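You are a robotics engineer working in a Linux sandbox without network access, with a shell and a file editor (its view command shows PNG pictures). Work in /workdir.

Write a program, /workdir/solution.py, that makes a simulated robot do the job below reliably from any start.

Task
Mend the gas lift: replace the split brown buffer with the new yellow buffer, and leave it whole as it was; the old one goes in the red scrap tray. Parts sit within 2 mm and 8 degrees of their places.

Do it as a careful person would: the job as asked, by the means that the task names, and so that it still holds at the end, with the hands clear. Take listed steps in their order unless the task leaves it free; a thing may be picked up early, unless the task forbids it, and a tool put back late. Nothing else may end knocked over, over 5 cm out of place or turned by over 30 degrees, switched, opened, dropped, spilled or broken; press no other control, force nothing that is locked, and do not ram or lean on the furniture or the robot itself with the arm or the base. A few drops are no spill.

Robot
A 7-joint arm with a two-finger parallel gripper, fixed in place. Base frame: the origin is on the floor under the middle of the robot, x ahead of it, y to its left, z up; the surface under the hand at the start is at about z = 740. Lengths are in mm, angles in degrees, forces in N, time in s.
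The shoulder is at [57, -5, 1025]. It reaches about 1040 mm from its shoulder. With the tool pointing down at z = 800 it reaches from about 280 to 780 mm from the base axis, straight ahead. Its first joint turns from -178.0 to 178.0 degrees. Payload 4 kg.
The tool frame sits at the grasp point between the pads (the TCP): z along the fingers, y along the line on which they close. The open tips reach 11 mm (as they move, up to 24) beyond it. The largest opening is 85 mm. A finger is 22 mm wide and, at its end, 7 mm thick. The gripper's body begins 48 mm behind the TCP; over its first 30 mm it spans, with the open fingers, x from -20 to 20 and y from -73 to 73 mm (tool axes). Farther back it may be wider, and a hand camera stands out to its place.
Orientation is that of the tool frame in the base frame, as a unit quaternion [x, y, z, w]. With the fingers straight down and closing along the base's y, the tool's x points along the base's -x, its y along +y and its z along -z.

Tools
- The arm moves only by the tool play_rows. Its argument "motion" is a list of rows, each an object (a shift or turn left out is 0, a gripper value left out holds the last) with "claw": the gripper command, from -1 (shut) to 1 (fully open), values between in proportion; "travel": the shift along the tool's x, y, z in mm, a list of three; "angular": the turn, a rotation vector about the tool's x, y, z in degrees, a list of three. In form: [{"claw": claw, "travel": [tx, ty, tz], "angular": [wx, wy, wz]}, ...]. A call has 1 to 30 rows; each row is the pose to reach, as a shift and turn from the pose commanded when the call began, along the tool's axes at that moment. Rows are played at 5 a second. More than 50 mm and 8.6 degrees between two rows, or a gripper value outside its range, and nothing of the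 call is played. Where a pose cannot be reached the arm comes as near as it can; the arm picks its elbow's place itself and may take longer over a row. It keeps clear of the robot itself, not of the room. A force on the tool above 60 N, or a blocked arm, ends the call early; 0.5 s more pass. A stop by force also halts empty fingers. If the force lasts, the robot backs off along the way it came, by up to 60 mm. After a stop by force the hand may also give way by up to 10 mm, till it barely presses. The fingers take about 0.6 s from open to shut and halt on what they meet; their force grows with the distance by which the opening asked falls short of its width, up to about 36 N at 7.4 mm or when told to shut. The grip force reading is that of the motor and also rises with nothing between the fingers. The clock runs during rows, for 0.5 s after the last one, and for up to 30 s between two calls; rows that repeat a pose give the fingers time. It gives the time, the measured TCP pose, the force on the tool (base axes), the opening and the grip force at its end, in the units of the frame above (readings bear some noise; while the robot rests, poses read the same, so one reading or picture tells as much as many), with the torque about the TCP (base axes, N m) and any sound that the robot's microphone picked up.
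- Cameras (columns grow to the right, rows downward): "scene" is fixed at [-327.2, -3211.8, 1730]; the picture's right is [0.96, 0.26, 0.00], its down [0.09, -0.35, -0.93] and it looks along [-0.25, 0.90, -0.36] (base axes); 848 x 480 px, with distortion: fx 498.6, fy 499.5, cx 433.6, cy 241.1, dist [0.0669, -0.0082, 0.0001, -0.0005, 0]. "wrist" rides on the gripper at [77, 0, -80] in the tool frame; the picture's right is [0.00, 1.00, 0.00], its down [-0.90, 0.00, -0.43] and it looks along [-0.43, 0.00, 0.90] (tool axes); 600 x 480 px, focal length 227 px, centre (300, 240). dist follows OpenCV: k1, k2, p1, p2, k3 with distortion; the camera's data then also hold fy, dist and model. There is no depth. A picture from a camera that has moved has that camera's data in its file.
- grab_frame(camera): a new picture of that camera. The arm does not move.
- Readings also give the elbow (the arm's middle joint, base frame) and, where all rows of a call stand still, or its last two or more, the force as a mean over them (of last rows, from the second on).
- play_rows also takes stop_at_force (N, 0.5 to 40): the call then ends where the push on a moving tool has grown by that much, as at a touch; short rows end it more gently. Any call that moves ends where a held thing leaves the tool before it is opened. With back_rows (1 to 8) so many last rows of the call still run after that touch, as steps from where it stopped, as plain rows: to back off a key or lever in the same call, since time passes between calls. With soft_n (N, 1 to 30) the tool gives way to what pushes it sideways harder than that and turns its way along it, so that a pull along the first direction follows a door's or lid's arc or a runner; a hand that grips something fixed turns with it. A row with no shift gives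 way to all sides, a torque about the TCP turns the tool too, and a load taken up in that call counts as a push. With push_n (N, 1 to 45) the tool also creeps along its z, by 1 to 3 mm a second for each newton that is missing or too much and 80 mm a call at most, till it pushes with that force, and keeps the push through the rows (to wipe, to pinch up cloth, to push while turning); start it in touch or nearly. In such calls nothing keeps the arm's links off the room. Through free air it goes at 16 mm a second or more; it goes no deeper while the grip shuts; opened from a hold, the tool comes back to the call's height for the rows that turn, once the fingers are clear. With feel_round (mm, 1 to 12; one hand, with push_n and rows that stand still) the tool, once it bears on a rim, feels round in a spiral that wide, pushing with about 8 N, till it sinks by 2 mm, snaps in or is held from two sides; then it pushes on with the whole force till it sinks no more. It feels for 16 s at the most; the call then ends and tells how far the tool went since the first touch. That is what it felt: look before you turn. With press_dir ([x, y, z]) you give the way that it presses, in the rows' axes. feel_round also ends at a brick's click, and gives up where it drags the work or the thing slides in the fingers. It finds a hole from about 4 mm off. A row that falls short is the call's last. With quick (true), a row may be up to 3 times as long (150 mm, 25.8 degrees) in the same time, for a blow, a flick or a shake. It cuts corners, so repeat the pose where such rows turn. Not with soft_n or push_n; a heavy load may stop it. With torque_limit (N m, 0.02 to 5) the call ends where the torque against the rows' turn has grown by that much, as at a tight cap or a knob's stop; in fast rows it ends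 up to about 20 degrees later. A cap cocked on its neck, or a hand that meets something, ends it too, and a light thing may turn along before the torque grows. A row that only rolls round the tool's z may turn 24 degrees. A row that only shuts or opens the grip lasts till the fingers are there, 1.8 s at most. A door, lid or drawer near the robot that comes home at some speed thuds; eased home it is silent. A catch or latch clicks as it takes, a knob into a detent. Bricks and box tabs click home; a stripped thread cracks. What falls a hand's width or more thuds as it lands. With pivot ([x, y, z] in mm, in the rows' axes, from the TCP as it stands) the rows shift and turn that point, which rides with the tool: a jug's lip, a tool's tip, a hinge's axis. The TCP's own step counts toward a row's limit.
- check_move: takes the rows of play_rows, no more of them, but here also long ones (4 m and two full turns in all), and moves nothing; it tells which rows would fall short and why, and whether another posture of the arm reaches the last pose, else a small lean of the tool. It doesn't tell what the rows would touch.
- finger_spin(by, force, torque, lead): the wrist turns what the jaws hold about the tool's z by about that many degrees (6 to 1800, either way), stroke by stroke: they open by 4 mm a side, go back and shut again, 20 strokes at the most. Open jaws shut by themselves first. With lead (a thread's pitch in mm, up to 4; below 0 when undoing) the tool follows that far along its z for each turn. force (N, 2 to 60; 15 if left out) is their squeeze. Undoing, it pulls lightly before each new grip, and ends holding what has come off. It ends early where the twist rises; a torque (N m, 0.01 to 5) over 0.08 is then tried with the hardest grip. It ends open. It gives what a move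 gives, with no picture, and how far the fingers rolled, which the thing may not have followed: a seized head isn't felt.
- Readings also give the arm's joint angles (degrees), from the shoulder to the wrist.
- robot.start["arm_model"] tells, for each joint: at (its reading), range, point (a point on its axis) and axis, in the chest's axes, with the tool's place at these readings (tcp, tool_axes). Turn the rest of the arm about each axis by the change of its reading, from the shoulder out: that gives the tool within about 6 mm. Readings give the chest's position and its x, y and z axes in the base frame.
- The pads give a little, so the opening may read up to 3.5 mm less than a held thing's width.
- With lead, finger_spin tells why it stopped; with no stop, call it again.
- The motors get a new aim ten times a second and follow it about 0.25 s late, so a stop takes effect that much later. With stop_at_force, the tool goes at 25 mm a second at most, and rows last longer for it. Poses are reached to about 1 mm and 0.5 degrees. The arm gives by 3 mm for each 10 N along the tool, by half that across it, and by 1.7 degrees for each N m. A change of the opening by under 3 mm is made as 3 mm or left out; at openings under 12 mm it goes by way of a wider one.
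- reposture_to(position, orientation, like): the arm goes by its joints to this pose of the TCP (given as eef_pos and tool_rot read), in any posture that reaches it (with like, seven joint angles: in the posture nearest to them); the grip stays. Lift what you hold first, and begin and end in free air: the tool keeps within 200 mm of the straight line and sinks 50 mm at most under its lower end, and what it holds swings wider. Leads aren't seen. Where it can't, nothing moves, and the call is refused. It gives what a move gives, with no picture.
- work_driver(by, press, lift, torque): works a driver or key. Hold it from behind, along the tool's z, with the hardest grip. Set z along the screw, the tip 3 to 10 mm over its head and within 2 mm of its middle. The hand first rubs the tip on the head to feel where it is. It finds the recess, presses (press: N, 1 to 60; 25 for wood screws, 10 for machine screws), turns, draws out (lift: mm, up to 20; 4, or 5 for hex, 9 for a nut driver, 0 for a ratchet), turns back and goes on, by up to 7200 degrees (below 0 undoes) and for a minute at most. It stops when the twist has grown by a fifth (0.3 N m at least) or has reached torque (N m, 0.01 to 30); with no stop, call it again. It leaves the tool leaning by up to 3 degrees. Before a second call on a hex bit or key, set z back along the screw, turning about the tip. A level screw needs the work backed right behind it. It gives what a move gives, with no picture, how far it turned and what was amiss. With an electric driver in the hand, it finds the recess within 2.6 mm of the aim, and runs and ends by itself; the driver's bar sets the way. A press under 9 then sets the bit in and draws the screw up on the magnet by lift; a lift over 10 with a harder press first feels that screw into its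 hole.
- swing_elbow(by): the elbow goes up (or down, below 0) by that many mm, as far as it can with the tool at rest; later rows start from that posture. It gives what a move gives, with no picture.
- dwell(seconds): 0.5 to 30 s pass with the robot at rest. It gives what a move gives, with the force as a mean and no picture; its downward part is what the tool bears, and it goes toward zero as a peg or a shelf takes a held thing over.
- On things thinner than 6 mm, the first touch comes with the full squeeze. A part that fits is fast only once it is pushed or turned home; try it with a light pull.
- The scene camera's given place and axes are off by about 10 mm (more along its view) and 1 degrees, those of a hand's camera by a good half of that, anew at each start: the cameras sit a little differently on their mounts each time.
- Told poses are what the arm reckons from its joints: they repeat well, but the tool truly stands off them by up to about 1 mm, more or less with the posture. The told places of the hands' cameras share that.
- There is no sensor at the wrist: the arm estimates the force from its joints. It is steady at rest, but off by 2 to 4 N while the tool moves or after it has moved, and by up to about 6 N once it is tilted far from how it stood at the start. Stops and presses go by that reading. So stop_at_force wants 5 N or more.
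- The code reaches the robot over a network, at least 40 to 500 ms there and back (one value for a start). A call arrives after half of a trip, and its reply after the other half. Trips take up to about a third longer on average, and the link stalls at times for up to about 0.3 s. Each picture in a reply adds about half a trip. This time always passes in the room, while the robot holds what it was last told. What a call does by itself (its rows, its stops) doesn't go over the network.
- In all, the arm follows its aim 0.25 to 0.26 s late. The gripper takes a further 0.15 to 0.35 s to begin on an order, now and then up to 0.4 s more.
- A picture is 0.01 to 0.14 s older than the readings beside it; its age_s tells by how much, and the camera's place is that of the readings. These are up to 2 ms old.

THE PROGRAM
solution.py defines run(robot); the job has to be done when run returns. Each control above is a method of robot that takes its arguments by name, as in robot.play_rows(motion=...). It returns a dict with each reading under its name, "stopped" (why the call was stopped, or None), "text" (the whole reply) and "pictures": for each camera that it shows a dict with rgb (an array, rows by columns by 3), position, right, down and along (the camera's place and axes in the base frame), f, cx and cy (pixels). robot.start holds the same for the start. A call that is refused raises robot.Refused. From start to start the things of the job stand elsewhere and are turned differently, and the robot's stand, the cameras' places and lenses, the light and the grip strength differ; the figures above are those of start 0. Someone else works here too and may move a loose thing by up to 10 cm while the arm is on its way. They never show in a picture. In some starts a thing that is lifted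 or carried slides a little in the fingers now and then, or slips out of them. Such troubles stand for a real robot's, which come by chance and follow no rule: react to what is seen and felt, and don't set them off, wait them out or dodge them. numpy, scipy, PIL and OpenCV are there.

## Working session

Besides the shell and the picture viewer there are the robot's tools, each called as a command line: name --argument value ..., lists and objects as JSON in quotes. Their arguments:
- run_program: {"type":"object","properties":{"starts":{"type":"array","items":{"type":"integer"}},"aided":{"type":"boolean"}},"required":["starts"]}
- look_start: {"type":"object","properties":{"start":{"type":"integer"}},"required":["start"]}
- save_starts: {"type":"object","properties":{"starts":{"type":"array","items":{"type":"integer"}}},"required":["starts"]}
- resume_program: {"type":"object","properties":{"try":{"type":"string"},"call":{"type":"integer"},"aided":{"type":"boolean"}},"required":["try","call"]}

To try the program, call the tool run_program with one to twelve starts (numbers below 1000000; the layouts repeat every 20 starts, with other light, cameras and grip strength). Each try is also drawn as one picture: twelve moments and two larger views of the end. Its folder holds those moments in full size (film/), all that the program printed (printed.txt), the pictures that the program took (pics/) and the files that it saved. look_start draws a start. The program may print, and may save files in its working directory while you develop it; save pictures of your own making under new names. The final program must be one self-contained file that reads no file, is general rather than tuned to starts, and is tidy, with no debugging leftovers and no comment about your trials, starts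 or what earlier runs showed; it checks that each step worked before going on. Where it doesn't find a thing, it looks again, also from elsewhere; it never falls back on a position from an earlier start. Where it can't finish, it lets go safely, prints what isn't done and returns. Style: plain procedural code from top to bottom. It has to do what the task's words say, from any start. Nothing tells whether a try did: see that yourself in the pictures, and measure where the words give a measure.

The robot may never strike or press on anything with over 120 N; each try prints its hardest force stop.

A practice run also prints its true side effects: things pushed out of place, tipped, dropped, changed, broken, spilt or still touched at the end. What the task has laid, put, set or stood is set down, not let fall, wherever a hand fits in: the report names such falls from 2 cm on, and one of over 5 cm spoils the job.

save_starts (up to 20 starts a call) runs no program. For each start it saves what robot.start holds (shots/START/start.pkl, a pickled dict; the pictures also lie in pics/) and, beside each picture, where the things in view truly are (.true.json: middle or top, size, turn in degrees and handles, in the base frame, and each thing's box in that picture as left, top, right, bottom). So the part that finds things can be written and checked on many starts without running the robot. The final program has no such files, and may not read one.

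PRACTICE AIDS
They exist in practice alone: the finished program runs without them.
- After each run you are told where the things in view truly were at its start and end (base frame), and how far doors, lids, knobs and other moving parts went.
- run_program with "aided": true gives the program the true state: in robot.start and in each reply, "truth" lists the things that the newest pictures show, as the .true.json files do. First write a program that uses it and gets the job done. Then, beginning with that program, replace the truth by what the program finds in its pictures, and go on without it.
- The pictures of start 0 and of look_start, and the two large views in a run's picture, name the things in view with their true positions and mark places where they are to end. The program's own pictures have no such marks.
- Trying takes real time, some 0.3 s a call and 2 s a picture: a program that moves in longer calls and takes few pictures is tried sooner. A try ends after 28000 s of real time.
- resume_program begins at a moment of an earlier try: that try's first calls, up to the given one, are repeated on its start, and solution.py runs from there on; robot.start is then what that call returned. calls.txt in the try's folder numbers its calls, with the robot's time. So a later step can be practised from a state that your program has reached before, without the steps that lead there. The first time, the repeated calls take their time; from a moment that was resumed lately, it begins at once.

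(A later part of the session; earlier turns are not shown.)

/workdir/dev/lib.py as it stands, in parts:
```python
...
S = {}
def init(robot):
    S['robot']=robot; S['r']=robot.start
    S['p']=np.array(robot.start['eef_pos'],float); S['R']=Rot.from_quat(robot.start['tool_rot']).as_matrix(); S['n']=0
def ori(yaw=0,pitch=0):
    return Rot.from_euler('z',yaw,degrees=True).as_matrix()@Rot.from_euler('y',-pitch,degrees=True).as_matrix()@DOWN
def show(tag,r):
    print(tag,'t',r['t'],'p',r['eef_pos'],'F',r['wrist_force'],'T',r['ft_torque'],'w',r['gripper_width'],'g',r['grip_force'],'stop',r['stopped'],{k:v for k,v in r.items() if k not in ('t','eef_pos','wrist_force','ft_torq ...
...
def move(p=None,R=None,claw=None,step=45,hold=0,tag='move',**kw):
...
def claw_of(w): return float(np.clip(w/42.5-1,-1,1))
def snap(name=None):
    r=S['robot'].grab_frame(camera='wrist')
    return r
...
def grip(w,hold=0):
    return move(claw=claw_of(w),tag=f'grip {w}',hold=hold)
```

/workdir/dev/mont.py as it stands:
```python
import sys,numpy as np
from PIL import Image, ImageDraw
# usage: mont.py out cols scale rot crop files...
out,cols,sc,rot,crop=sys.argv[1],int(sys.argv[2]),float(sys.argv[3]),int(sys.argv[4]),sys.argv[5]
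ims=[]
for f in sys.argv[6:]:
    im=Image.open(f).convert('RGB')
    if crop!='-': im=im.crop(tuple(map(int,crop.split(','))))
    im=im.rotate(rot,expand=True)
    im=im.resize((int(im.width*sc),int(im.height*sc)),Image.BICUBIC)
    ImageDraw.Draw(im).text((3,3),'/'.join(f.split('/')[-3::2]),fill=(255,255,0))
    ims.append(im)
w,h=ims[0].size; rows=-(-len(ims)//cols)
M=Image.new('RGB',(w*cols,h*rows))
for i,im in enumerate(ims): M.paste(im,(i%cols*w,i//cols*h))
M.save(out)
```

```bash
cd /workdir; grep -v '^    ' runs/004_start7/printed.txt | cut -c1-260; grep '^    ' runs/004_start7/printed.txt | sort | uniq -c; ls runs/004_start7/pics/*.png | xargs -n1 basename | tr '\n' ' '; python3 dev/mont.py pics/a.png 5 0.66 180 - $(ls runs/004_start7/pics/*wrist.png | tail -n +2)
```

```text
move t 1.6 p [556.3, 150.5, 1000.0] F [-0.3, -2.0, 0.1] T [0.15, -0.05, 0.14] w 40.0 g 0.1 stop None {}
move t 2.9 p [555.5, 149.7, 938.8] F [-0.6, -0.8, 2.3] T [0.15, -0.01, 0.14] w 40.0 g 0.0 stop None {}
grip 0 t 4.8 p [555.5, 149.6, 939.2] F [-0.5, -1.1, 2.5] T [0.12, 0.02, 0.13] w 18.8 g 34.1 stop None {'mean force': [-0.52, -1.02, 2.27]}
move t 6.2 p [555.5, 149.6, 939.2] F [0.1, -0.6, -2.6] T [0.15, -0.01, 0.11] w 18.8 g 33.8 stop None {}
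move t 7.2 p [555.6, 149.6, 939.2] F [0.0, -0.2, -8.7] T [0.15, -0.02, 0.12] w 18.8 g 33.8 stop None {}
move t 8.3 p [555.6, 149.6, 939.2] F [-0.3, -0.3, -14.5] T [0.15, -0.04, 0.13] w 18.8 g 34.1 stop None {}
move t 9.5 p [556.3, 149.7, 947.3] F [-0.2, -1.1, 0.6] T [0.09, 0.03, 0.24] w 18.8 g 33.9 stop None {'heard': 'pop'}
move t 10.6 p [556.2, 149.6, 949.3] F [0.3, -1.1, -0.2] T [0.14, 0.17, 0.21] w 18.8 g 33.7 stop None {}
move t 11.9 p [555.9, 149.4, 951.7] F [0.1, -0.8, -1.7] T [0.1, 0.18, 0.16] w 18.8 g 33.6 stop None {}
move t 13.2 p [555.9, 150.5, 956.4] F [-0.6, -1.0, -1.4] T [0.11, -0.06, 0.17] w 18.8 g 33.3 stop None {}
move t 14.4 p [555.7, 150.5, 959.9] F [0.8, -1.4, -1.2] T [0.16, 0.11, 0.16] w 18.8 g 33.7 stop None {}
move t 15.7 p [556.3, 150.0, 990.1] F [-0.1, -0.5, -0.4] T [-0.11, -0.06, 0.1] w 18.8 g 34.2 stop None {}
move t 17.4 p [439.9, 250.2, 989.8] F [0.3, -0.3, -0.2] T [-0.09, 0.01, 0.05] w 18.8 g 33.9 stop None {}
move t 19.9 p [441.5, 249.9, 775.0] F [-0.5, -0.2, 0.6] T [-0.15, 0.25, 0.3] w 18.8 g 33.5 stop None {}
move t 22.1 p [441.8, 249.9, 766.2] F [-0.1, -1.0, 0.4] T [-0.02, 0.25, 0.32] w 18.8 g 34.0 stop stopped in row 8: the force on the tool changed by as much as was asked; the commanded pose now lies on the row's line, as far along as the tool got {'stopped in r
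grip 40 t 24.4 p [440.1, 249.5, 766.0] F [0.3, -0.9, 0.2] T [0.03, 0.25, 0.31] w 40.0 g 0.0 stop None {'mean force': [-0.1, -1.0, 0.0]}
move t 26.3 p [438.4, 250.1, 1000.4] F [-0.6, -0.8, -0.6] T [0.03, -0.11, 0.04] w 40.0 g 0.1 stop None {}
move t 28.5 p [554.7, 151.1, 999.9] F [-0.9, -1.1, -0.7] T [0.11, -0.11, 0.07] w 84.8 g 0.1 stop None {}
move t 29.9 p [554.5, 150.8, 950.3] F [0.1, -0.6, 0.8] T [0.15, 0.0, 0.15] w 84.8 g 0.1 stop None {}
move t 32.0 p [554.5, 149.6, 895.7] F [-0.6, -0.1, 1.0] T [-0.04, -0.03, 0.12] w 84.8 g 0.0 stop None {}
grip 0 t 33.9 p [554.4, 150.0, 895.5] F [-0.3, 0.0, -0.2] T [-0.08, -0.07, 0.11] w 48.9 g 34.2 stop None {'mean force': [-0.48, -0.14, 0.33]}
move t 35.6 p [554.5, 149.6, 914.8] F [-0.5, -0.9, -2.6] T [0.09, -0.07, -0.04] w 48.9 g 34.0 stop None {}
move t 37.9 p [554.4, 150.3, 1050.5] F [0.8, -2.8, -2.5] T [0.29, 0.15, 0.03] w 48.9 g 34.2 stop None {}
move t 39.6 p [418.4, 159.4, 1050.2] F [-0.6, -1.8, -2.5] T [0.24, -0.08, 0.11] w 48.9 g 33.4 stop None {'heard': 'thud'}
move t 41.3 p [418.3, 159.7, 855.4] F [-0.3, -0.4, -1.5] T [0.0, -0.02, 0.26] w 48.9 g 33.8 stop None {}
move t 43.7 p [419.2, 159.8, 843.7] F [0.0, -0.7, -2.9] T [0.09, -0.11, 0.12] w 48.9 g 34.1 stop stopped in row 9: the force on the tool changed by as much as was asked; the commanded pose now lies on the row's line, as far along as the tool got {'stopped in r
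grip 85 t 45.4 p [419.3, 159.9, 843.8] F [0.3, -0.9, 0.0] T [0.11, -0.07, 0.14] w 85.3 g 0.1 stop None {'mean force': [0.19, -0.82, -0.55], 'heard': 'thud'}
move t 46.9 p [419.2, 160.0, 1000.8] F [-0.3, -0.9, -0.2] T [-0.07, -0.04, -0.01] w 85.3 g 0.0 stop None {}
move t 48.6 p [556.0, 150.9, 999.6] F [-1.1, -1.3, -0.4] T [0.05, 0.01, 0.15] w 85.3 g 0.0 stop None {}
move t 49.9 p [555.6, 150.0, 949.5] F [-0.6, -1.8, 1.5] T [0.16, 0.09, 0.08] w 85.3 g 0.1 stop None {}
move t 51.2 p [555.7, 150.3, 919.6] F [0.4, -0.1, 1.0] T [0.03, 0.1, 0.2] w 85.3 g 0.1 stop None {}
move t 54.8 p [555.5, 151.1, 999.0] F [-1.1, -1.5, -0.3] T [0.06, 0.06, -0.04] w 85.3 g 0.0 stop None {}
move t 56.0 p [535.6, 117.6, 935.2] F [-0.7, 0.2, -0.3] T [-0.11, 0.1, -0.09] w 85.3 g 0.0 stop None {}
move t 57.9 p [546.3, 133.2, 902.6] F [-1.0, -0.7, -0.3] T [0.06, 0.09, -0.05] w 85.3 g 0.1 stop None {}
move t 60.8 p [555.4, 150.1, 1030.0] F [1.1, -1.5, -0.3] T [0.06, 0.15, 0.15] w 85.3 g 0.0 stop None {}
move t 62.5 p [525.1, 370.4, 999.5] F [0.0, -1.3, 0.8] T [0.14, 0.08, 0.01] w 85.3 g 0.0 stop None {}
move t 64.0 p [525.5, 370.7, 850.1] F [0.6, -1.4, 1.1] T [0.07, 0.18, 0.15] w 85.3 g 0.1 stop None {}
move t 65.3 p [524.9, 370.7, 799.3] F [0.2, -0.9, 1.7] T [-0.06, 0.1, 0.18] w 85.3 g 0.2 stop None {}
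move t 67.2 p [524.5, 370.4, 1000.8] F [0.4, -0.7, 0.0] T [-0.04, 0.16, 0.11] w 85.3 g 0.1 stop None {}
      1     ball cage [556.0, 150.0, 1039.0] [24.0, 24.0, 4.0] 2 [1037.0, 1042.0]
      6     ball cage [556.0, 150.0, 904.0] [24.0, 24.0, 4.0] 0 [902.0, 906.0]
      1     bearing washer [556.0, 150.0, 1062.0] [24.0, 24.0, 2.0] 0 [1061.0, 1064.0]
      6     bearing washer [556.0, 150.0, 901.0] [24.0, 24.0, 2.0] 0 [900.0, 902.0]
     10     leaflet [798.0, 403.0, 873.0] [420.0, 193.0, 265.0] 0 [740.0, 1005.0]
      7     outer tube [421.0, 160.0, 800.0] [50.0, 50.0, 120.0] 0 [740.0, 860.0]
      1     outer tube [556.0, 150.0, 1007.0] [50.0, 50.0, 120.0] 0 [946.0, 1067.0]
      3     outer tube [556.0, 150.0, 852.0] [50.0, 50.0, 120.0] 0 [792.0, 912.0]
     11     parking board [526.0, 370.0, 759.0] [170.0, 56.0, 38.0] 0 [740.0, 778.0]
     10     red scrap tray [604.0, -99.0, 757.0] [130.0, 100.0, 35.0] 0 [740.0, 775.0]
     10     retaining cap [442.0, 250.0, 747.0] [19.0, 19.0, 14.0] 0 [740.0, 754.0]
      1     retaining cap [557.0, 150.0, 971.0] [19.0, 19.0, 14.0] 0 [964.0, 978.0]
      7     scrap [604.0, -99.0, 744.0] [124.0, 94.0] None None
      7     split brown buffer [556.0, 150.0, 861.0] [24.0, 24.0, 22.0] 0 [850.0, 872.0]
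     11     yellow buffer [405.0, 73.0, 751.0] [24.0, 24.0, 22.0] 0 [740.0, 762.0]
000_scene.png 000_wrist.png 002_wrist.png 004_wrist.png 006_wrist.png 018_wrist.png 023_wrist.png 028_wrist.png 031_wrist.png 033_wrist.png 035_wrist.png 039_wrist.png 044_wrist.png 048_wrist.png 050_wrist.png 052_wrist.png 054_wrist.png 058_wrist.png 060_wrist.png 065_wrist.png 067_wrist.png 
```

View /workdir/pics/a.png

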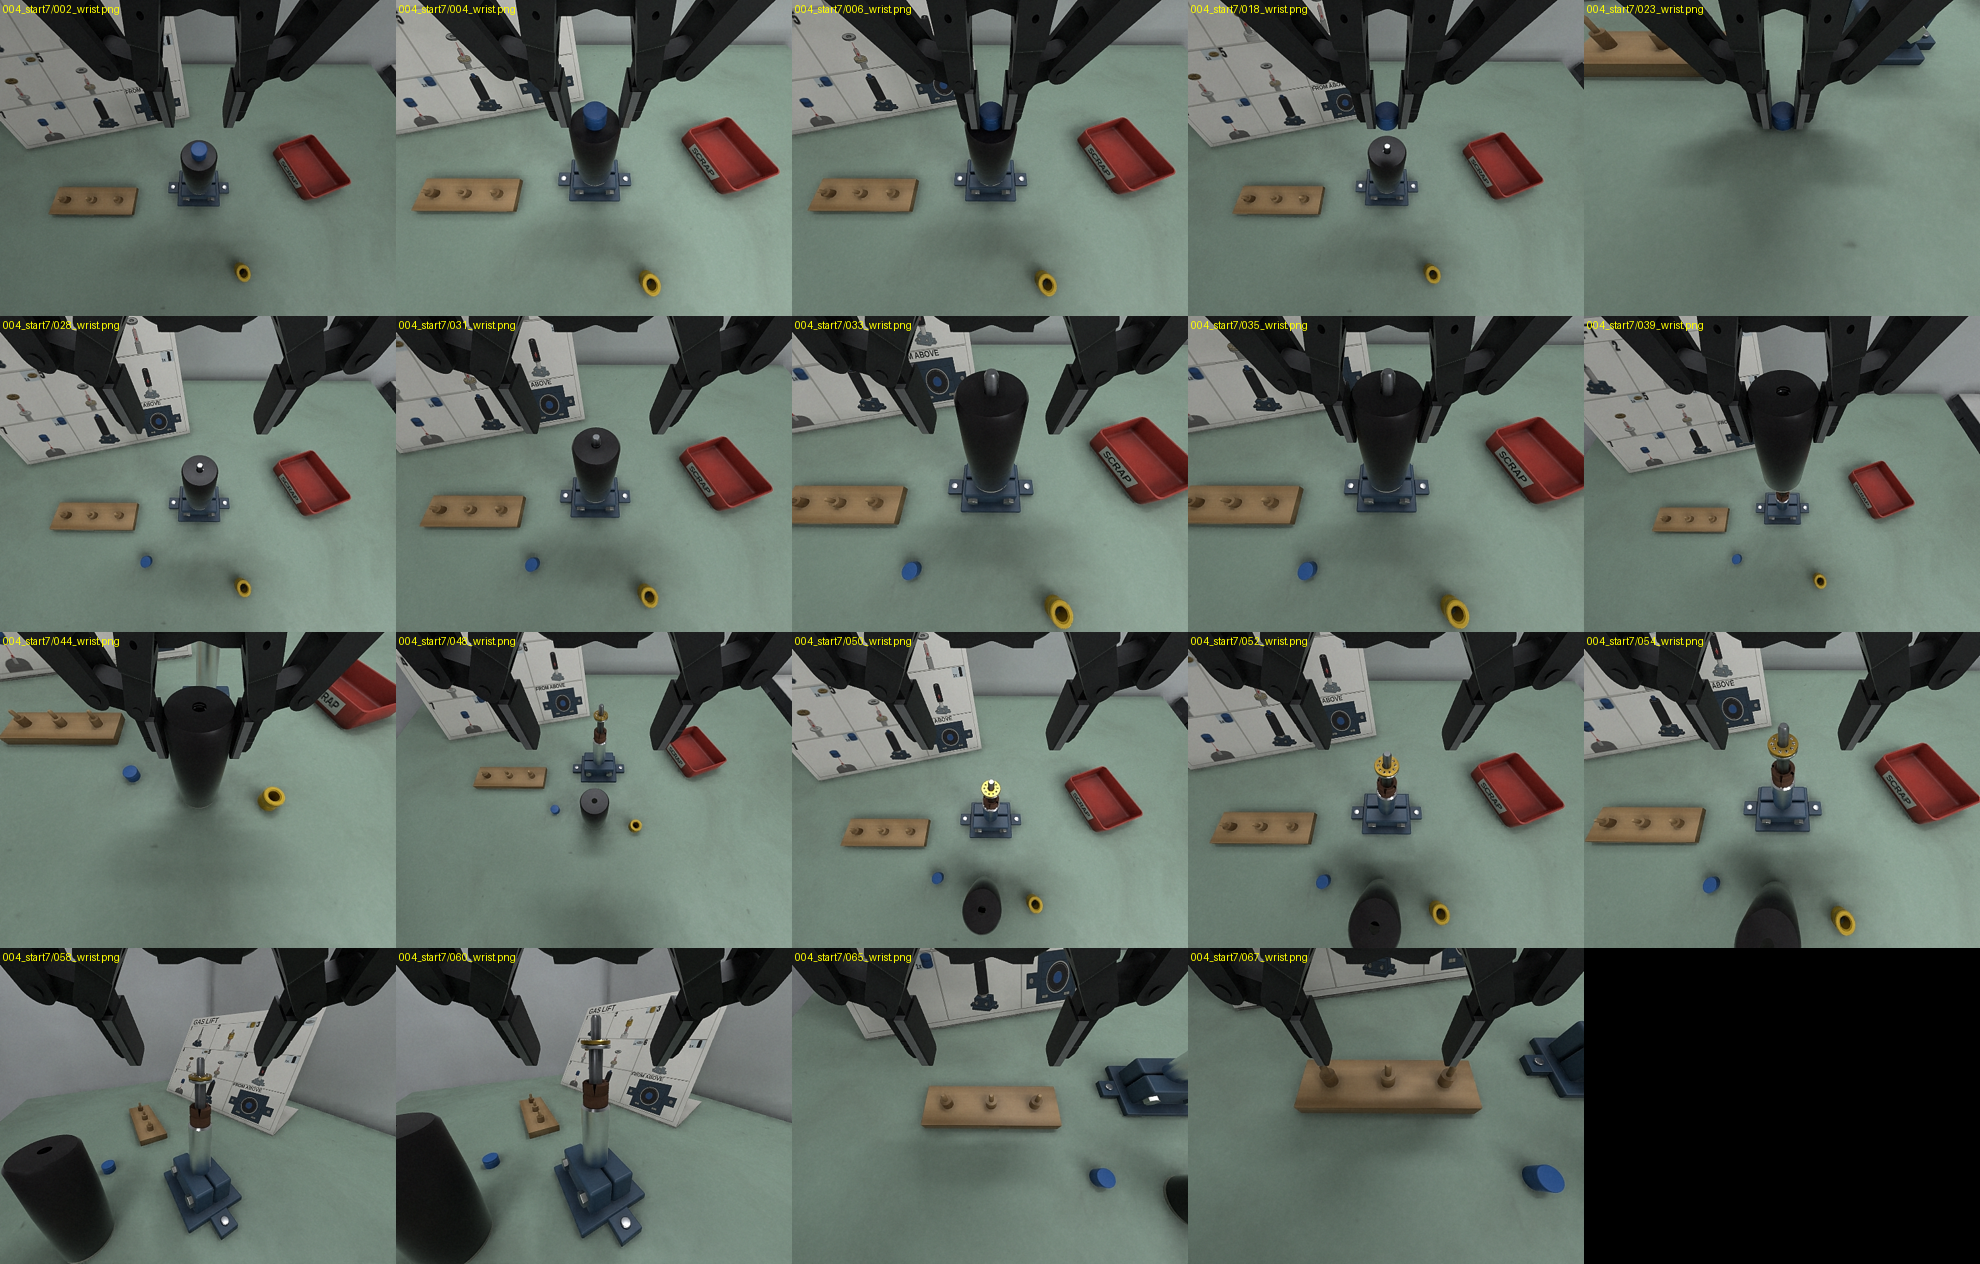

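```bash
cd /workdir; P=runs/004_start7/pics; python3 dev/mont.py pics/a.png 4 3 180 220,200,380,420 $P/054_wrist.png $P/060_wrist.png $P/067_wrist.png $P/039_wrist.png; grep -n '' runs/004_start7/calls.txt | sed -n 26,36p; grep 'stopped in row 9' runs/004_start7/printed.txt
cat > dev/e3.py <<'EOF'
def tr(r):
    print('   ',[(o['name'],o['centre'],o['tilt']) for o in r.get('truth',[]) if o['name'] in ('bearing washer','ball cage','outer tube') or 'wash' in o['name']])
def run(robot):
    init(robot)
    T={o['name']:o for o in robot.start['truth']}
    x,y,_=T['outer tube']['centre']
    move([x,y,1000],ori(),claw=claw_of(40))
    move([x,y,939])
    grip(0,2)
    move([x,y,955],step=2)
    move([x,y,990],step=10)
    move([x-120,y+100,990]); move([x-120,y+100,775]); move([x-120,y+100,760],step=2,stop_at_force=6)
    grip(40); move([x-120,y+100,1000]); move([x,y,1000],claw=1)
    move([x,y,895])
    grip(0,2)
    move([x,y,905],step=3); tr(snap())
    for k in range(14):
        r=robot.dwell(seconds=1 if k<8 else 5); show('dwell',r); tr(r)
    tr(snap())
    move([x,y,1050],step=20); tr(snap())
    for k in range(14):
        r=robot.dwell(seconds=1 if k<8 else 5); show('dwell',r); tr(r)
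    tr(snap())
EOF
cat dev/lib.py dev/e3.py > solution.py
```

```text
26:26 30.0 s grab_frame
27:27 32.0 s play_rows
28:28 32.1 s grab_frame
29:29 33.9 s play_rows
30:30 34.1 s grab_frame
31:31 35.6 s play_rows
32:32 37.9 s play_rows
33:33 38.0 s grab_frame
34:34 39.6 s play_rows
35:35 41.3 s play_rows
36:36 43.7 s play_rows
move t 43.7 p [419.2, 159.8, 843.7] F [0.0, -0.7, -2.9] T [0.09, -0.11, 0.12] w 48.9 g 34.1 stop stopped in row 9: the force on the tool changed by as much as was asked; the commanded pose now lies on the row's line, as far along as the tool got {'stopped in row 9': "the force on the tool changed by as much as was asked; the commanded pose now lies on the row's line, as far along as the tool got"}
```

View /workdir/pics/a.png

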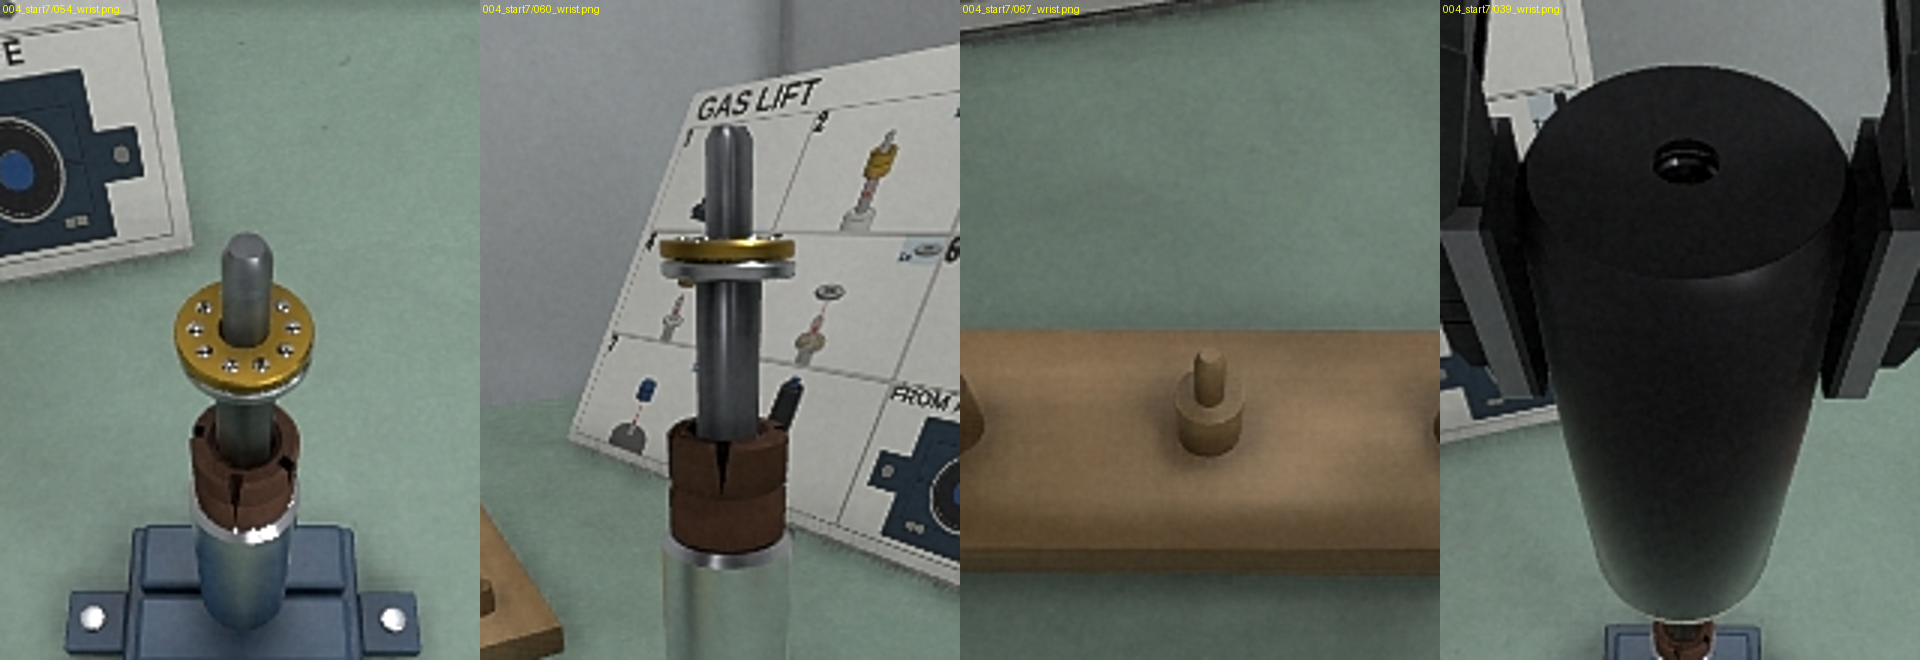

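run_program --starts '[7]' --aided true

```text
start 7: the program ran to its end; ended at 122 s after 47 calls; force stops 0; side effects: gl tube is still touched; picture: runs/005_start7/film.png
truly, at the start (base frame, mm): yellow buffer middle [405.0, 73.0, 751.0], turned -37.0 degrees; outer tube middle [556.0, 150.0, 852.0], turned -90.0 degrees; retaining cap middle [556.0, 150.0, 920.0], turned -90.0 degrees; scrap top [604.0, -99.0, 744.0], turned -160.0 degrees; red scrap tray middle [604.0, -99.0, 757.0], turned -160.0 degrees; parking board middle [526.0, 370.0, 759.0], turned -90.0 degrees
truly, at the end (base frame, mm): yellow buffer middle [405.0, 73.0, 751.0], turned -37.0 degrees; bearing washer middle [556.0, 150.0, 1063.0], turned -90.0 degrees; outer tube middle [556.0, 150.0, 1007.0], turned -90.0 degrees; retaining cap middle [436.0, 250.0, 747.0], turned -90.0 degrees; split brown buffer middle [556.0, 150.0, 861.0], turned -90.0 degrees; scrap top [604.0, -99.0, 744.0], turned -160.0 degrees; parking board middle [526.0, 370.0, 759.0], turned -90.0 degrees; red scrap tray middle [604.0, -99.0, 757.0], turned -160.0 degrees; leaflet middle [798.0, 403.0, 873.0], turned -76.0 degrees
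0), ('outer tube', [556.0, 150.0, 1007.0], 0)]
dwell t 83.0 p [556.3, 149.9, 1050.0] F [0.0, -0.6, -3.0] T [0.01, 0.01, -0.1] w 48.9 g 32.9 stop None {'mean force': [-0.02, -0.6, -3.04]}
    [('bearing washer', [556.0, 150.0, 1063.0], 0), ('outer tube', [556.0, 150.0, 1007.0], 0)]
dwell t 84.7 p [556.3, 149.9, 1050.0] F [-0.1, -0.6, -3.1] T [0.01, -0.01, -0.1] w 48.9 g 33.7 stop None {'mean force': [-0.03, -0.59, -3.08]}
    [('bearing washer', [556.0, 150.0, 1063.0], 0), ('outer tube', [556.0, 150.0, 1007.0], 0)]
dwell t 86.4 p [556.3, 149.9, 1050.0] F [0.0, -0.6, -3.1] T [-0.01, 0.0, -0.09] w 48.9 g 33.6 stop None {'mean force': [0.02, -0.6, -3.08]}
    [('bearing washer', [556.0, 150.0, 1063.0], 0), ('outer tube', [556.0, 150.0, 1007.0], 0)]
dwell t 88.0 p [556.3, 149.9, 1050.0] F [0.1, -0.5, -3.1] T [0.0, 0.02, -0.11] w 48.9 g 33.3 stop None {'mean force': [0.04, -0.6, -3.09]}
    [('bearing washer', [556.0, 150.0, 1063.0], 0), ('outer tube', [556.0, 150.0, 1007.0], 0)]
dwell t 93.7 p [556.3, 149.9, 1050.0] F [0.0, -0.6, -3.1] T [0.02, 0.0, -0.1] w 48.9 g 33.6 stop None {'mean force': [0.11, -0.59, -3.09]}
    [('bearing washer', [556.0, 150.0, 1063.0], 0), ('outer tube', [556.0, 150.0, 1007.0], 0)]
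dwell t 99.4 p [556.3, 149.9, 1050.0] F [0.2, -0.6, -3.0] T [0.01, 0.03, -0.1] w 48.9 g 33.5 stop None {'mean force': [0.16, -0.67, -3.09]}
    [('bearing washer', [556.0, 150.0, 1063.0], 0), ('outer tube', [556.0, 150.0, 1007.0], 0)]
dwell t 105.0 p [556.3, 149.9, 1050.0] F [0.2, -0.7, -3.1] T [0.03, 0.03, -0.12] w 48.9 g 33.2 stop None {'mean force': [0.18, -0.69, -3.12]}
    [('bearing washer', [556.0, 150.0, 1063.0], 0), ('outer tube', [556.0, 150.0, 1007.0], 0)]
dwell t 110.7 p [556.3, 149.9, 1050.0] F [0.2, -0.7, -3.1] T [0.02, 0.03, -0.1] w 48.9 g 32.9 stop None {'mean force': [0.24, -0.72, -3.13]}
    [('bearing washer', [556.0, 150.0, 1063.0], 0), ('outer tube', [556.0, 150.0, 1007.0], 0)]
dwell t 116.4 p [556.3, 149.9, 1050.0] F [0.3, -0.7, -3.1] T [0.05, 0.06, -0.11] w 48.9 g 33.9 stop None {'mean force': [0.29, -0.69, -3.14]}
    [('bearing washer', [556.0, 150.0, 1063.0], 0), ('outer tube', [556.0, 150.0, 1007.0], 0)]
dwell t 122.1 p [556.3, 149.9, 1050.0] F [0.4, -0.7, -3.2] T [0.03, 0.06, -0.11] w 48.9 g 33.2 stop None {'mean force': [0.33, -0.71, -3.12]}
    [('bearing washer', [556.0, 150.0, 1063.0], 0), ('outer tube', [556.0, 150.0, 1007.0], 0)]
    [('bearing washer', [556.0, 150.0, 1063.0], 0), ('outer tube', [556.0, 150.0, 1007.0], 0)]
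```

```bash
cd /workdir; sed -n '12,50p' runs/005_start7/printed.txt | sed 's/ T \[.*\] w/ w/; s/bearing //g; s/outer //' | cut -c1-170
```

```text
move t 20.9 p [556.4, 150.5, 894.7] F [0.2, -2.1, 0.8] w 84.8 g 0.0 stop None {}
grip 0 t 22.7 p [556.0, 150.0, 894.8] F [-0.9, -1.4, 0.1] w 48.9 g 33.4 stop None {'mean force': [0.01, -1.69, 0.42]}
move t 24.2 p [556.0, 149.5, 904.5] F [0.2, -0.1, -3.2] w 48.9 g 33.2 stop None {}
    [('tube', [556.0, 150.0, 862.0], 0)]
dwell t 26.1 p [556.0, 149.6, 904.2] F [0.1, 0.0, -3.2] w 48.9 g 33.1 stop None {'mean force': [0.12, -0.06, -3.13]}
    [('tube', [556.0, 150.0, 861.0], 0)]
dwell t 27.8 p [556.0, 149.6, 904.2] F [0.2, -0.1, -3.1] w 48.9 g 33.2 stop None {'mean force': [0.14, -0.05, -3.13]}
    [('tube', [556.0, 150.0, 861.0], 0)]
dwell t 29.5 p [556.0, 149.6, 904.2] F [0.2, 0.0, -3.0] w 48.9 g 33.6 stop None {'mean force': [0.17, -0.05, -3.01]}
    [('tube', [556.0, 150.0, 861.0], 0)]
dwell t 31.1 p [556.0, 149.6, 904.2] F [0.1, -0.1, -2.9] w 48.9 g 33.4 stop None {'mean force': [0.17, -0.06, -3.01]}
    [('tube', [556.0, 150.0, 861.0], 0)]
dwell t 32.8 p [556.0, 149.6, 904.2] F [0.1, 0.0, -3.0] w 48.9 g 32.7 stop None {'mean force': [0.16, -0.06, -3.05]}
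    [('tube', [556.0, 150.0, 861.0], 0)]
dwell t 34.5 p [556.0, 149.6, 904.2] F [0.2, 0.0, -3.0] w 48.9 g 33.0 stop None {'mean force': [0.18, -0.06, -3.04]}
    [('tube', [556.0, 150.0, 861.0], 0)]
dwell t 36.1 p [556.0, 149.6, 904.2] F [0.2, -0.1, -3.0] w 48.9 g 33.7 stop None {'mean force': [0.18, -0.07, -3.05]}
    [('tube', [556.0, 150.0, 861.0], 0)]
dwell t 37.8 p [556.0, 149.6, 904.2] F [0.2, -0.1, -3.1] w 48.9 g 33.5 stop None {'mean force': [0.16, -0.09, -3.04]}
    [('tube', [556.0, 150.0, 861.0], 0)]
dwell t 43.5 p [556.0, 149.6, 904.2] F [0.2, -0.1, -3.1] w 48.9 g 33.1 stop None {'mean force': [0.21, -0.08, -3.07]}
    [('tube', [556.0, 150.0, 861.0], 0)]
dwell t 49.2 p [556.0, 149.6, 904.2] F [0.3, -0.1, -3.0] w 48.9 g 33.1 stop None {'mean force': [0.3, -0.11, -3.03]}
    [('tube', [556.0, 150.0, 861.0], 0)]
dwell t 54.8 p [556.0, 149.6, 904.2] F [0.4, -0.1, -3.0] w 48.9 g 33.2 stop None {'mean force': [0.33, -0.09, -2.98]}
    [('tube', [556.0, 150.0, 861.0], 0)]
dwell t 60.5 p [556.0, 149.6, 904.2] F [0.3, 0.0, -2.9] w 48.9 g 32.9 stop None {'mean force': [0.36, -0.07, -2.94]}
    [('tube', [556.0, 150.0, 861.0], 0)]
dwell t 66.2 p [556.0, 149.6, 904.2] F [0.4, 0.0, -2.8] w 48.9 g 33.6 stop None {'mean force': [0.39, -0.01, -2.87]}
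    [('tube', [556.0, 150.0, 861.0], 0)]
dwell t 71.8 p [556.0, 149.6, 904.2] F [0.4, 0.0, -2.7] w 48.9 g 33.1 stop None {'mean force': [0.39, 0.01, -2.79]}
    [('tube', [556.0, 150.0, 861.0], 0)]
    [('tube', [556.0, 150.0, 861.0], 0)]
move t 74.4 p [556.2, 150.0, 1050.3] F [0.2, -0.5, -3.1] w 48.9 g 33.1 stop None {}
    [('washer', [556.0, 150.0, 1063.0], 0), ('tube', [556.0, 150.0, 1007.0], 0)]
dwell t 76.3 p [556.3, 149.9, 1050.0] F [0.0, -0.7, -3.0] w 48.9 g 33.6 stop None {'mean force': [0.02, -0.68, -3.05]}
    [('washer', [556.0, 150.0, 1063.0], 0), ('tube', [556.0, 150.0, 1007.0], 0)]
dwell t 78.0 p [556.3, 149.9, 1050.0] F [0.0, -0.6, -3.0] w 48.9 g 32.9 stop None {'mean force': [0.0, -0.64, -3.01]}
    [('washer', [556.0, 150.0, 1063.0], 0), ('tube', [556.0, 150.0, 1007.0], 0)]
```

```bash
cd /workdir; sed -n '10,17p;29,33p' runs/005_start7/calls.txt
cat >> dev/lib.py <<'EOF'
def tr(r):
    print('   ',[(o['name'][-6:],o['centre'],o['tilt']) for o in r.get('truth',[]) if o['name'] in ('bearing washer','ball cage','outer tube') or 'wash' in o['name']])
def show(tag,r):
    print(tag,r['t'],'p',r['eef_pos'],'F',r['wrist_force'],'w',r['gripper_width'],'g',r['grip_force'],(r['stopped'] or '')[:60],{k:v for k,v in r.items() if not k.startswith('stopped') and k not in ('t','eef_pos','wrist_force','ft_torque','gripper_width','grip_force','mean force','text','pictures','truth','elbow','chest position','chest axes','tool_rot','arm_model','joint angles',"joints allow a turn about the tool's z of")} or '')
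def wait(s):
    r=S['robot'].dwell(seconds=s); show('dwell',r); return r
EOF
cat > dev/e4.py <<'EOF'
def run(robot):
    init(robot)
    x,y=556,150
    tr(snap())
    move([420,160,1050]); tr(snap()); tr(wait(10)); move([420,160,855]); tr(wait(10))
    for z in (847,846,845,844,843.5,843,842.5,842,841.5):
        tr(move([420,160,z],step=0.5))
    tr(wait(10))
    tr(grip(52)); tr(wait(3)); tr(grip(85)); tr(wait(10)); tr(snap())
    move([420,160,950]); tr(wait(10)); tr(snap())
EOF
cat dev/lib.py dev/e4.py > solution.py
```

```text
10 17.8 s play_rows
11 19.4 s play_rows
12 20.9 s play_rows
13 22.7 s play_rows
14 24.2 s play_rows
15 24.4 s grab_frame
16 26.1 s dwell
17 27.8 s dwell
29 71.8 s dwell
30 72.0 s grab_frame
31 74.4 s play_rows
32 74.6 s grab_frame
33 76.3 s dwell
```

resume_program --try "005_start7" --call 32 --aided true

```text
start 7: the program ran to its end; ended at 152 s after 24 calls; force stops 0; side effects: none; picture: runs/006_start7/film.png
truly, at the start (base frame, mm): yellow buffer middle [405.0, 73.0, 751.0], turned -37.0 degrees; outer tube middle [556.0, 150.0, 852.0], turned -90.0 degrees; retaining cap middle [556.0, 150.0, 920.0], turned -90.0 degrees; scrap top [604.0, -99.0, 744.0], turned -160.0 degrees; red scrap tray middle [604.0, -99.0, 757.0], turned -160.0 degrees; parking board middle [526.0, 370.0, 759.0], turned -90.0 degrees
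truly, at the end (base frame, mm): yellow buffer middle [405.0, 73.0, 751.0], turned -37.0 degrees; bearing washer middle [556.0, 150.0, 901.0], turned -90.0 degrees; ball cage middle [556.0, 150.0, 904.0], turned -90.0 degrees; outer tube middle [419.0, 160.0, 800.0], turned -90.0 degrees; retaining cap middle [436.0, 250.0, 747.0], turned -90.0 degrees; split brown buffer middle [556.0, 150.0, 861.0], turned -90.0 degrees; scrap top [604.0, -99.0, 744.0], turned -160.0 degrees; parking board middle [526.0, 370.0, 759.0], turned -90.0 degrees; red scrap tray middle [604.0, -99.0, 757.0], turned -160.0 degrees
, 0)]
move 103.7 p [419.6, 160.1, 846.8] F [0.3, -1.4, -2.2] w 48.9 g 32.7  
    [('washer', [419.0, 160.0, 859.0], 0), ('r tube', [419.0, 160.0, 804.0], 0)]
move 104.8 p [419.6, 160.0, 846.0] F [0.5, -1.4, -1.8] w 48.9 g 32.7  
    [('washer', [419.0, 160.0, 859.0], 0), ('r tube', [419.0, 160.0, 803.0], 0)]
move 105.9 p [419.5, 160.1, 845.3] F [0.4, -0.8, -1.6] w 48.9 g 33.2  
    [('washer', [419.0, 160.0, 858.0], 0), ('r tube', [419.0, 160.0, 802.0], 0)]
move 106.9 p [419.5, 160.1, 844.3] F [0.7, -0.9, -0.8] w 48.9 g 33.2  
    [('washer', [419.0, 160.0, 857.0], 0), ('r tube', [419.0, 160.0, 801.0], 0)]
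move 107.8 p [419.4, 160.1, 843.6] F [-0.4, -0.6, -1.2] w 48.9 g 33.3  
    [('washer', [419.0, 160.0, 856.0], 0), ('r tube', [419.0, 160.0, 800.0], 0)]
move 108.7 p [419.5, 160.1, 843.7] F [-0.4, -0.7, -1.2] w 48.9 g 33.5  
    [('washer', [419.0, 160.0, 856.0], 0), ('r tube', [419.0, 160.0, 800.0], 0)]
move 109.5 p [419.6, 160.1, 843.3] F [-0.2, -0.5, -0.1] w 48.9 g 32.6  
    [('washer', [419.0, 160.0, 856.0], 0), ('r tube', [419.0, 160.0, 800.0], 0)]
move 110.4 p [419.6, 160.1, 843.2] F [-0.3, -0.4, 1.0] w 48.9 g 33.1  
    [('washer', [419.0, 160.0, 856.0], 0), ('r tube', [419.0, 160.0, 800.0], 0)]
move 111.3 p [419.7, 160.2, 843.2] F [-0.7, -0.4, 3.4] w 48.9 g 33.4  
    [('washer', [419.0, 160.0, 856.0], 0), ('r tube', [419.0, 160.0, 800.0], 0)]
dwell 122.0 p [419.7, 160.2, 843.2] F [-0.5, -0.3, 4.1] w 48.9 g 33.4  
    [('washer', [419.0, 160.0, 856.0], 0), ('r tube', [419.0, 160.0, 800.0], 0)]
grip 52 123.8 p [419.5, 159.9, 843.3] F [0.0, -0.5, 1.3] w 52.4 g 0.1  {'heard': 'thud'}
    [('washer', [419.0, 160.0, 741.0], 0), ('r tube', [419.0, 160.0, 800.0], 0)]
dwell 127.4 p [419.5, 159.9, 843.3] F [0.1, -0.6, 1.2] w 52.4 g 0.1  
    [('washer', [419.0, 160.0, 741.0], 0), ('r tube', [419.0, 160.0, 800.0], 0)]
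grip 85 128.7 p [419.5, 159.9, 843.3] F [0.1, -0.5, 1.2] w 85.3 g 0.0  
    [('washer', [419.0, 160.0, 741.0], 0), ('r tube', [419.0, 160.0, 800.0], 0)]
dwell 139.4 p [419.5, 159.9, 843.3] F [0.1, -0.5, 1.3] w 85.3 g 0.0  
    [('washer', [419.0, 160.0, 741.0], 0), ('r tube', [419.0, 160.0, 800.0], 0)]
    [('r tube', [419.0, 160.0, 800.0], 0)]
move 140.9 p [418.9, 159.9, 950.2] F [0.6, -1.1, -0.8] w 85.3 g 0.2  
dwell 151.6 p [419.7, 160.1, 950.6] F [0.6, -1.6, 0.0] w 85.3 g 0.0  
    [('r tube', [419.0, 160.0, 800.0], 0)]
    [('washer', [556.0, 150.0, 901.0], 0), ('l cage', [556.0, 150.0, 904.0], 0), ('r tube', [419.0, 160.0, 800.0], 0)]
```

```bash
cd /workdir; cat > dev/a1.py <<'EOF'
import numpy as np, cv2, pickle
from scipy.spatial.transform import Rotation as Rot
np.set_printoptions(precision=1, suppress=True, linewidth=200)
DOWN = np.array([[-1.,0,0],[0,1,0],[0,0,-1]])
S = {'log':[], 'T':{}, 'held':None}
SKIP=('t','eef_pos','wrist_force','ft_torque','gripper_width','grip_force','mean force','text','pictures','truth','elbow','chest position','chest axes','tool_rot','arm_model','joint angles',"joints allow a turn about the tool's z of")
def ori(yaw=0,pitch=0):
    return Rot.from_euler('z',yaw,degrees=True).as_matrix()@Rot.from_euler('y',-pitch,degrees=True).as_matrix()@DOWN
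def note(r):
    for o in r.get('truth',[]):
        if 'centre' in o: S['T'][o['name']]=np.array(o['centre'])
def show(tag,r):
    note(r)
    h=[(o['name'][-6:],list(np.round(np.array(o['centre'])-r['eef_pos'],1).tolist()),o['tilt']) for o in r.get('truth',[]) if S['held'] and o['name'] in S['held']]
    print(tag,r['t'],r['eef_pos'],'F',r['wrist_force'],'w',r['gripper_width'],'g',r['grip_force'],(r['stopped'] or '')[:90],{k:v for k,v in r.items() if not k.startswith('stopped') and k not in SKIP} or '',h or '')
def move(p=None,R=None,w=None,step=45,hold=0,tag='move',**kw):
    p0,R0=S['p'],S['R']
    p=p0 if p is None else np.array(p,float); R=R0 if R is None else R
    d=R0.T@(p-p0); a=Rot.from_matrix(R0.T@R).as_rotvec(degrees=True)
    n=int(max(1,np.ceil(np.linalg.norm(d)/step),np.ceil(np.linalg.norm(a)/8)))
    if n+hold>30:
        move((p+p0)/2,R0@Rot.from_rotvec(a/2,degrees=True).as_matrix(),w,step,0,tag,**kw)
        return move(p,R,w,step,hold,tag,**kw)
    rows=[dict(travel=(d*k/n).tolist(),angular=(a*k/n).tolist()) for k in list(range(1,n+1))+[n]*hold]
    if w is not None:
        for q in rows: q['claw']=float(np.clip(w/42.5-1,-1,1))
    r=S['robot'].play_rows(motion=rows,**kw)
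    S['r']=r; m=np.array(r['eef_pos'])
    if any('out of reach' in k for k in r): S['p']=m; S['R']=Rot.from_quat(r['tool_rot']).as_matrix()
    elif r['stopped'] and 'line' in r['stopped']:
        u=(p-p0)/np.linalg.norm(p-p0); S['p']=p0+u*((m-p0)@u)
    elif r['stopped'] or 'push_n' in kw: S['p']=m
    else: S['p'],S['R']=p,R
    show(tag,r)
    return r
def exact(p,**kw):
    r=move(p,**kw)
    e=np.array(r['eef_pos'])-p
    if np.linalg.norm(e[:2])>0.9:
        S['p']=S['p']+e; r=move(p,tag='fix')
    return r
def snap(tag):
    r=S['robot'].grab_frame(camera='wrist'); note(r); q=S['r']
    pic=dict(r['pictures']['wrist']); pic['rgb']=cv2.imencode('.png',pic['rgb'])[1]
    S['log'].append(dict(tag=tag,p=q['eef_pos'],q=q['tool_rot'],w=q['gripper_width'],pic=pic,truth=r.get('truth')))
    return r
def grip(w): return move(w=w,tag=f'grip{w}')
def at(xy,z): return np.array([xy[0],xy[1],z],float)
def up(z,**kw): return move(at(S['p'],z),**kw)
def down(z,f=6): return move(at(S['p'],z),step=2,stop_at_force=f,tag='touch')
def check():
    if S['r']['gripper_width']<10: raise RuntimeError('lost')
def job(robot):
    T=S['T']; note(robot.start)
    move([430,50,1100],ori()); snap('survey')
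    L=T['outer tube'][:2].copy()
    move(at(L+[-90,-100],1040)); snap('survey2')
    for k,(dx,dy,z,yaw) in enumerate([(0,0,1000,0),(-30,35,965,60),(-30,-35,965,-60),(25,0,960,0),(0,0,960,0)]):
        move(at(L+[dx,dy],z),ori(yaw)); snap(f'cal{k}')
    B=L+[-30,220]
    obs=[(L,150),(B,110),(B+[0,55],110),(B-[0,55],110),(T['scrap'][:2] if 'scrap' in T else T['red scrap tray'][:2],150),(T['yellow buffer'][:2],115)]
    def spot(ref):
        c=[np.array([x,y]) for x in range(330,int(L[0])+1,10) for y in range(-300,400,10) if all(np.hypot(x-o[0],y-o[1])>d for o,d in obs) and 360<np.hypot(x,y)<700]
        s=min(c,key=lambda s:np.linalg.norm(s-ref)); obs.append((s,115)); return s
    PT=spot(L); PT2=spot(PT); PC=spot(L)
    print('spots',PT,PT2,PC)
    print('== cap off'); S['held']=['retaining cap']
    exact(at(L,939),w=40); snap('cap_pre'); grip(0); snap('cap_grip'); up(957,step=3); snap('cap_held')
    move(at(PC,957)); check(); up(775); check(); snap('cap_low'); down(755); grip(40); up(810); snap('cap_parked'); up(970)
    print('== tube off'); S['held']=['outer tube','ball cage','bearing washer']
    move(at(L,970),w=85); snap('tube_top'); exact(at(L,888)); grip(0); snap('tube_grip'); up(900,step=3); up(1030,step=20); snap('tube_held')
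    for k in range(4): show('dwell',robot.dwell(seconds=1))
    move(at(PT,1030)); check(); up(850); check(); snap('tube_low'); down(825); r=grip(70)
    under='heard' in r
    if under:
        grip(0); up(850); move(at(PT2,850)); down(825); grip(70)
    else: PT2=PT
    up(960); snap('tube_parked')
    print('== stack off'); S['held']=['ball cage','bearing washer']
    move(at(L,960),w=40); snap('stack'); exact(at(L,921)); snap('stack_pre'); grip(0); snap('stack_grip'); up(960,step=8); snap('stack_held')
    B=T['parking board'][:2].copy()
    move(at(B,960)); check(); up(850); snap('board'); B=T['parking board'][:2].copy(); exact(at(B,806)); check(); snap('stack_over_peg'); down(778); grip(40); snap('stack_parked'); up(830); snap('stack_parked2'); up(960)
    print('== old off'); S['held']=['split brown buffer']
    move(at(L,960)); snap('old'); exact(at(L,884)); snap('old_pre'); grip(0); up(965,step=10); snap('old_held')
    Y=T['red scrap tray'][:2]; pitch=float(np.clip((np.hypot(*Y)-730)/6,0,35)); R=ori(0,pitch)
    move(at(Y*min(1,700/np.hypot(*Y)),965),R); snap('tray'); check(); Y=T['red scrap tray'][:2]; move(at(Y,800)-24*R[:,2]); snap('tray2'); check(); up(790); down(765); grip(36); up(850); snap('old_in_tray')
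    move(at(Y*min(1,700/np.hypot(*Y)),965),ori())
    print('== new on'); S['held']=['yellow buffer']
    N=T['yellow buffer'][:2]; v=L-N; yaw=np.degrees(np.arctan2(v[1],v[0])) if np.linalg.norm(v)<115 else 0
    move(at(N,965),ori(yaw),w=50); up(850); snap('new'); N=T['yellow buffer'][:2]; exact(at(N,800)); snap('new2');  N=T['yellow buffer'][:2]; exact(at(N,800)); up(774); grip(0); snap('new_grip'); up(965); check()
    exact(at(L,965),R=ori()); check(); snap('new_held'); down(920,10); down(875,10); grip(40); snap('new_on'); up(960); snap('new_on2')
    print('== stack on'); S['held']=['ball cage','bearing washer']
    move(at(B,960)); up(830); snap('stack_parked3'); B=T['ball cage'][:2]; exact(at(B,785)); grip(0); up(810,step=8); up(960); exact(at(L,960)); check(); snap('stack_held2'); down(912); grip(40); snap('stack_on'); up(960); snap('stack_on2')
    if under:
        print('== washer on')
        move(at(PT,960),w=36); up(810); r=snap('washer')
        W=[o['centre'] for o in r['truth'] if o['name']=='bearing washer' and o['centre'][2]<760][0]
        exact(at(W,775)); snap('washer2'); down(755); up(S['p'][2]+0.5); grip(0); snap('washer_grip'); up(960); exact(at(L,960)); check(); snap('washer_held'); down(922); grip(40); snap('washer_on'); up(960); snap('washer_on2')
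    print('== tube on'); S['held']=['outer tube']
    move(at(PT2,960),w=85); up(910); snap('tube_parked2'); exact(at(T['outer tube'],910)); up(836); grip(0); up(1030); exact(at(L,1030)); check(); snap('tube_held2')
    move(at(L,920),step=5,stop_at_force=10); down(880,10); grip(70); up(960); snap('tube_on')
    print('== cap on'); S['held']=['retaining cap']
    move(at(PC,960),w=40); up(810); snap('cap_parked2'); exact(at(T['retaining cap'],800)); up(766); grip(0); up(960); exact(at(L,960)); check(); snap('cap_held2')
    down(925,8); r=move(hold=14,push_n=40,tag='push'); snap('cap_pushed'); up(S['r']['eef_pos'][2]); up(S['p'][2]+2); grip(40); up(1000); snap('end')
def run(robot):
    S['robot']=robot; S['r']=robot.start; S['log']=[]; S['T']={}; S['held']=None
    S['p']=np.array(robot.start['eef_pos'],float); S['R']=Rot.from_quat(robot.start['tool_rot']).as_matrix()
    try: job(robot)
    except Exception as e:
        print('FAIL',repr(e)); r=snap('fail'); print(r['truth'])
    pickle.dump(S['log'],open('log.pkl','wb'))
    print(' '*1600)
EOF
cp dev/a1.py solution.py
```

```text
(no output)
```

run_program --starts '[7]' --aided true

```text
start 7: the program ran to its end; ended at 220 s after 169 calls; force stops 0; side effects: none; picture: runs/007_start7/film.png
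truly, at the start (base frame, mm): yellow buffer middle [405.0, 73.0, 751.0], turned -37.0 degrees; outer tube middle [556.0, 150.0, 852.0], turned -90.0 degrees; retaining cap middle [556.0, 150.0, 920.0], turned -90.0 degrees; scrap top [604.0, -99.0, 744.0], turned -160.0 degrees; red scrap tray middle [604.0, -99.0, 757.0], turned -160.0 degrees; parking board middle [526.0, 370.0, 759.0], turned -90.0 degrees
truly, at the end (base frame, mm): bearing washer middle [564.0, 200.0, 751.0], turned 180.0 degrees; outer tube middle [557.0, 150.0, 849.0], turned -80.0 degrees; retaining cap middle [556.0, 150.0, 920.0], turned -75.0 degrees; split brown buffer middle [605.0, -99.0, 755.0], turned -90.0 degrees; scrap top [604.0, -99.0, 744.0], turned -160.0 degrees; parking board middle [526.0, 370.0, 759.0], turned -90.0 degrees; red scrap tray middle [604.0, -99.0, 757.0], turned -160.0 degrees; leaflet middle [798.0, 403.0, 873.0], turned -76.0 degrees
] w 18.8 g 33.7   [('ng cap', [-0.6, -0.1, -18.6], 0)]
move 207.2 [556.1, 150.1, 959.3] F [1.0, -1.7, 0.7] w 18.8 g 34.0   [('ng cap', [-0.1, -0.1, -19.3], 0)]
touch 210.9 [556.6, 149.9, 939.0] F [0.6, -1.8, 1.0] w 18.8 g 33.8 stopped in row 14: the force on the tool changed by as much as was asked; the commanded po  [('ng cap', [-0.6, 0.1, -18.0], 0)]
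push 214.6 [556.9, 149.8, 933.5] F [-5.4, -5.6, 38.8] w 18.8 g 33.7  {'heard': 'snap'} [('ng cap', [-0.9, 0.2, -13.5], 0)]
move 215.8 [556.9, 149.8, 933.5] F [-5.3, -5.6, 38.6] w 18.8 g 33.4   [('ng cap', [-0.9, 0.2, -13.5], 0)]
move 216.6 [556.9, 149.8, 933.5] F [-4.8, -5.1, 35.5] w 18.8 g 33.8   [('ng cap', [-0.9, 0.2, -13.5], 0)]
grip40 218.3 [557.2, 149.9, 932.6] F [-0.4, -0.4, 1.1] w 40.5 g 0.1   [('ng cap', [-1.2, 0.1, -12.6], 0)]
move 219.4 [555.8, 149.4, 978.3] F [0.7, -2.1, -0.5] w 40.5 g 0.0   [('ng cap', [0.2, 0.6, -58.3], 0)]
```

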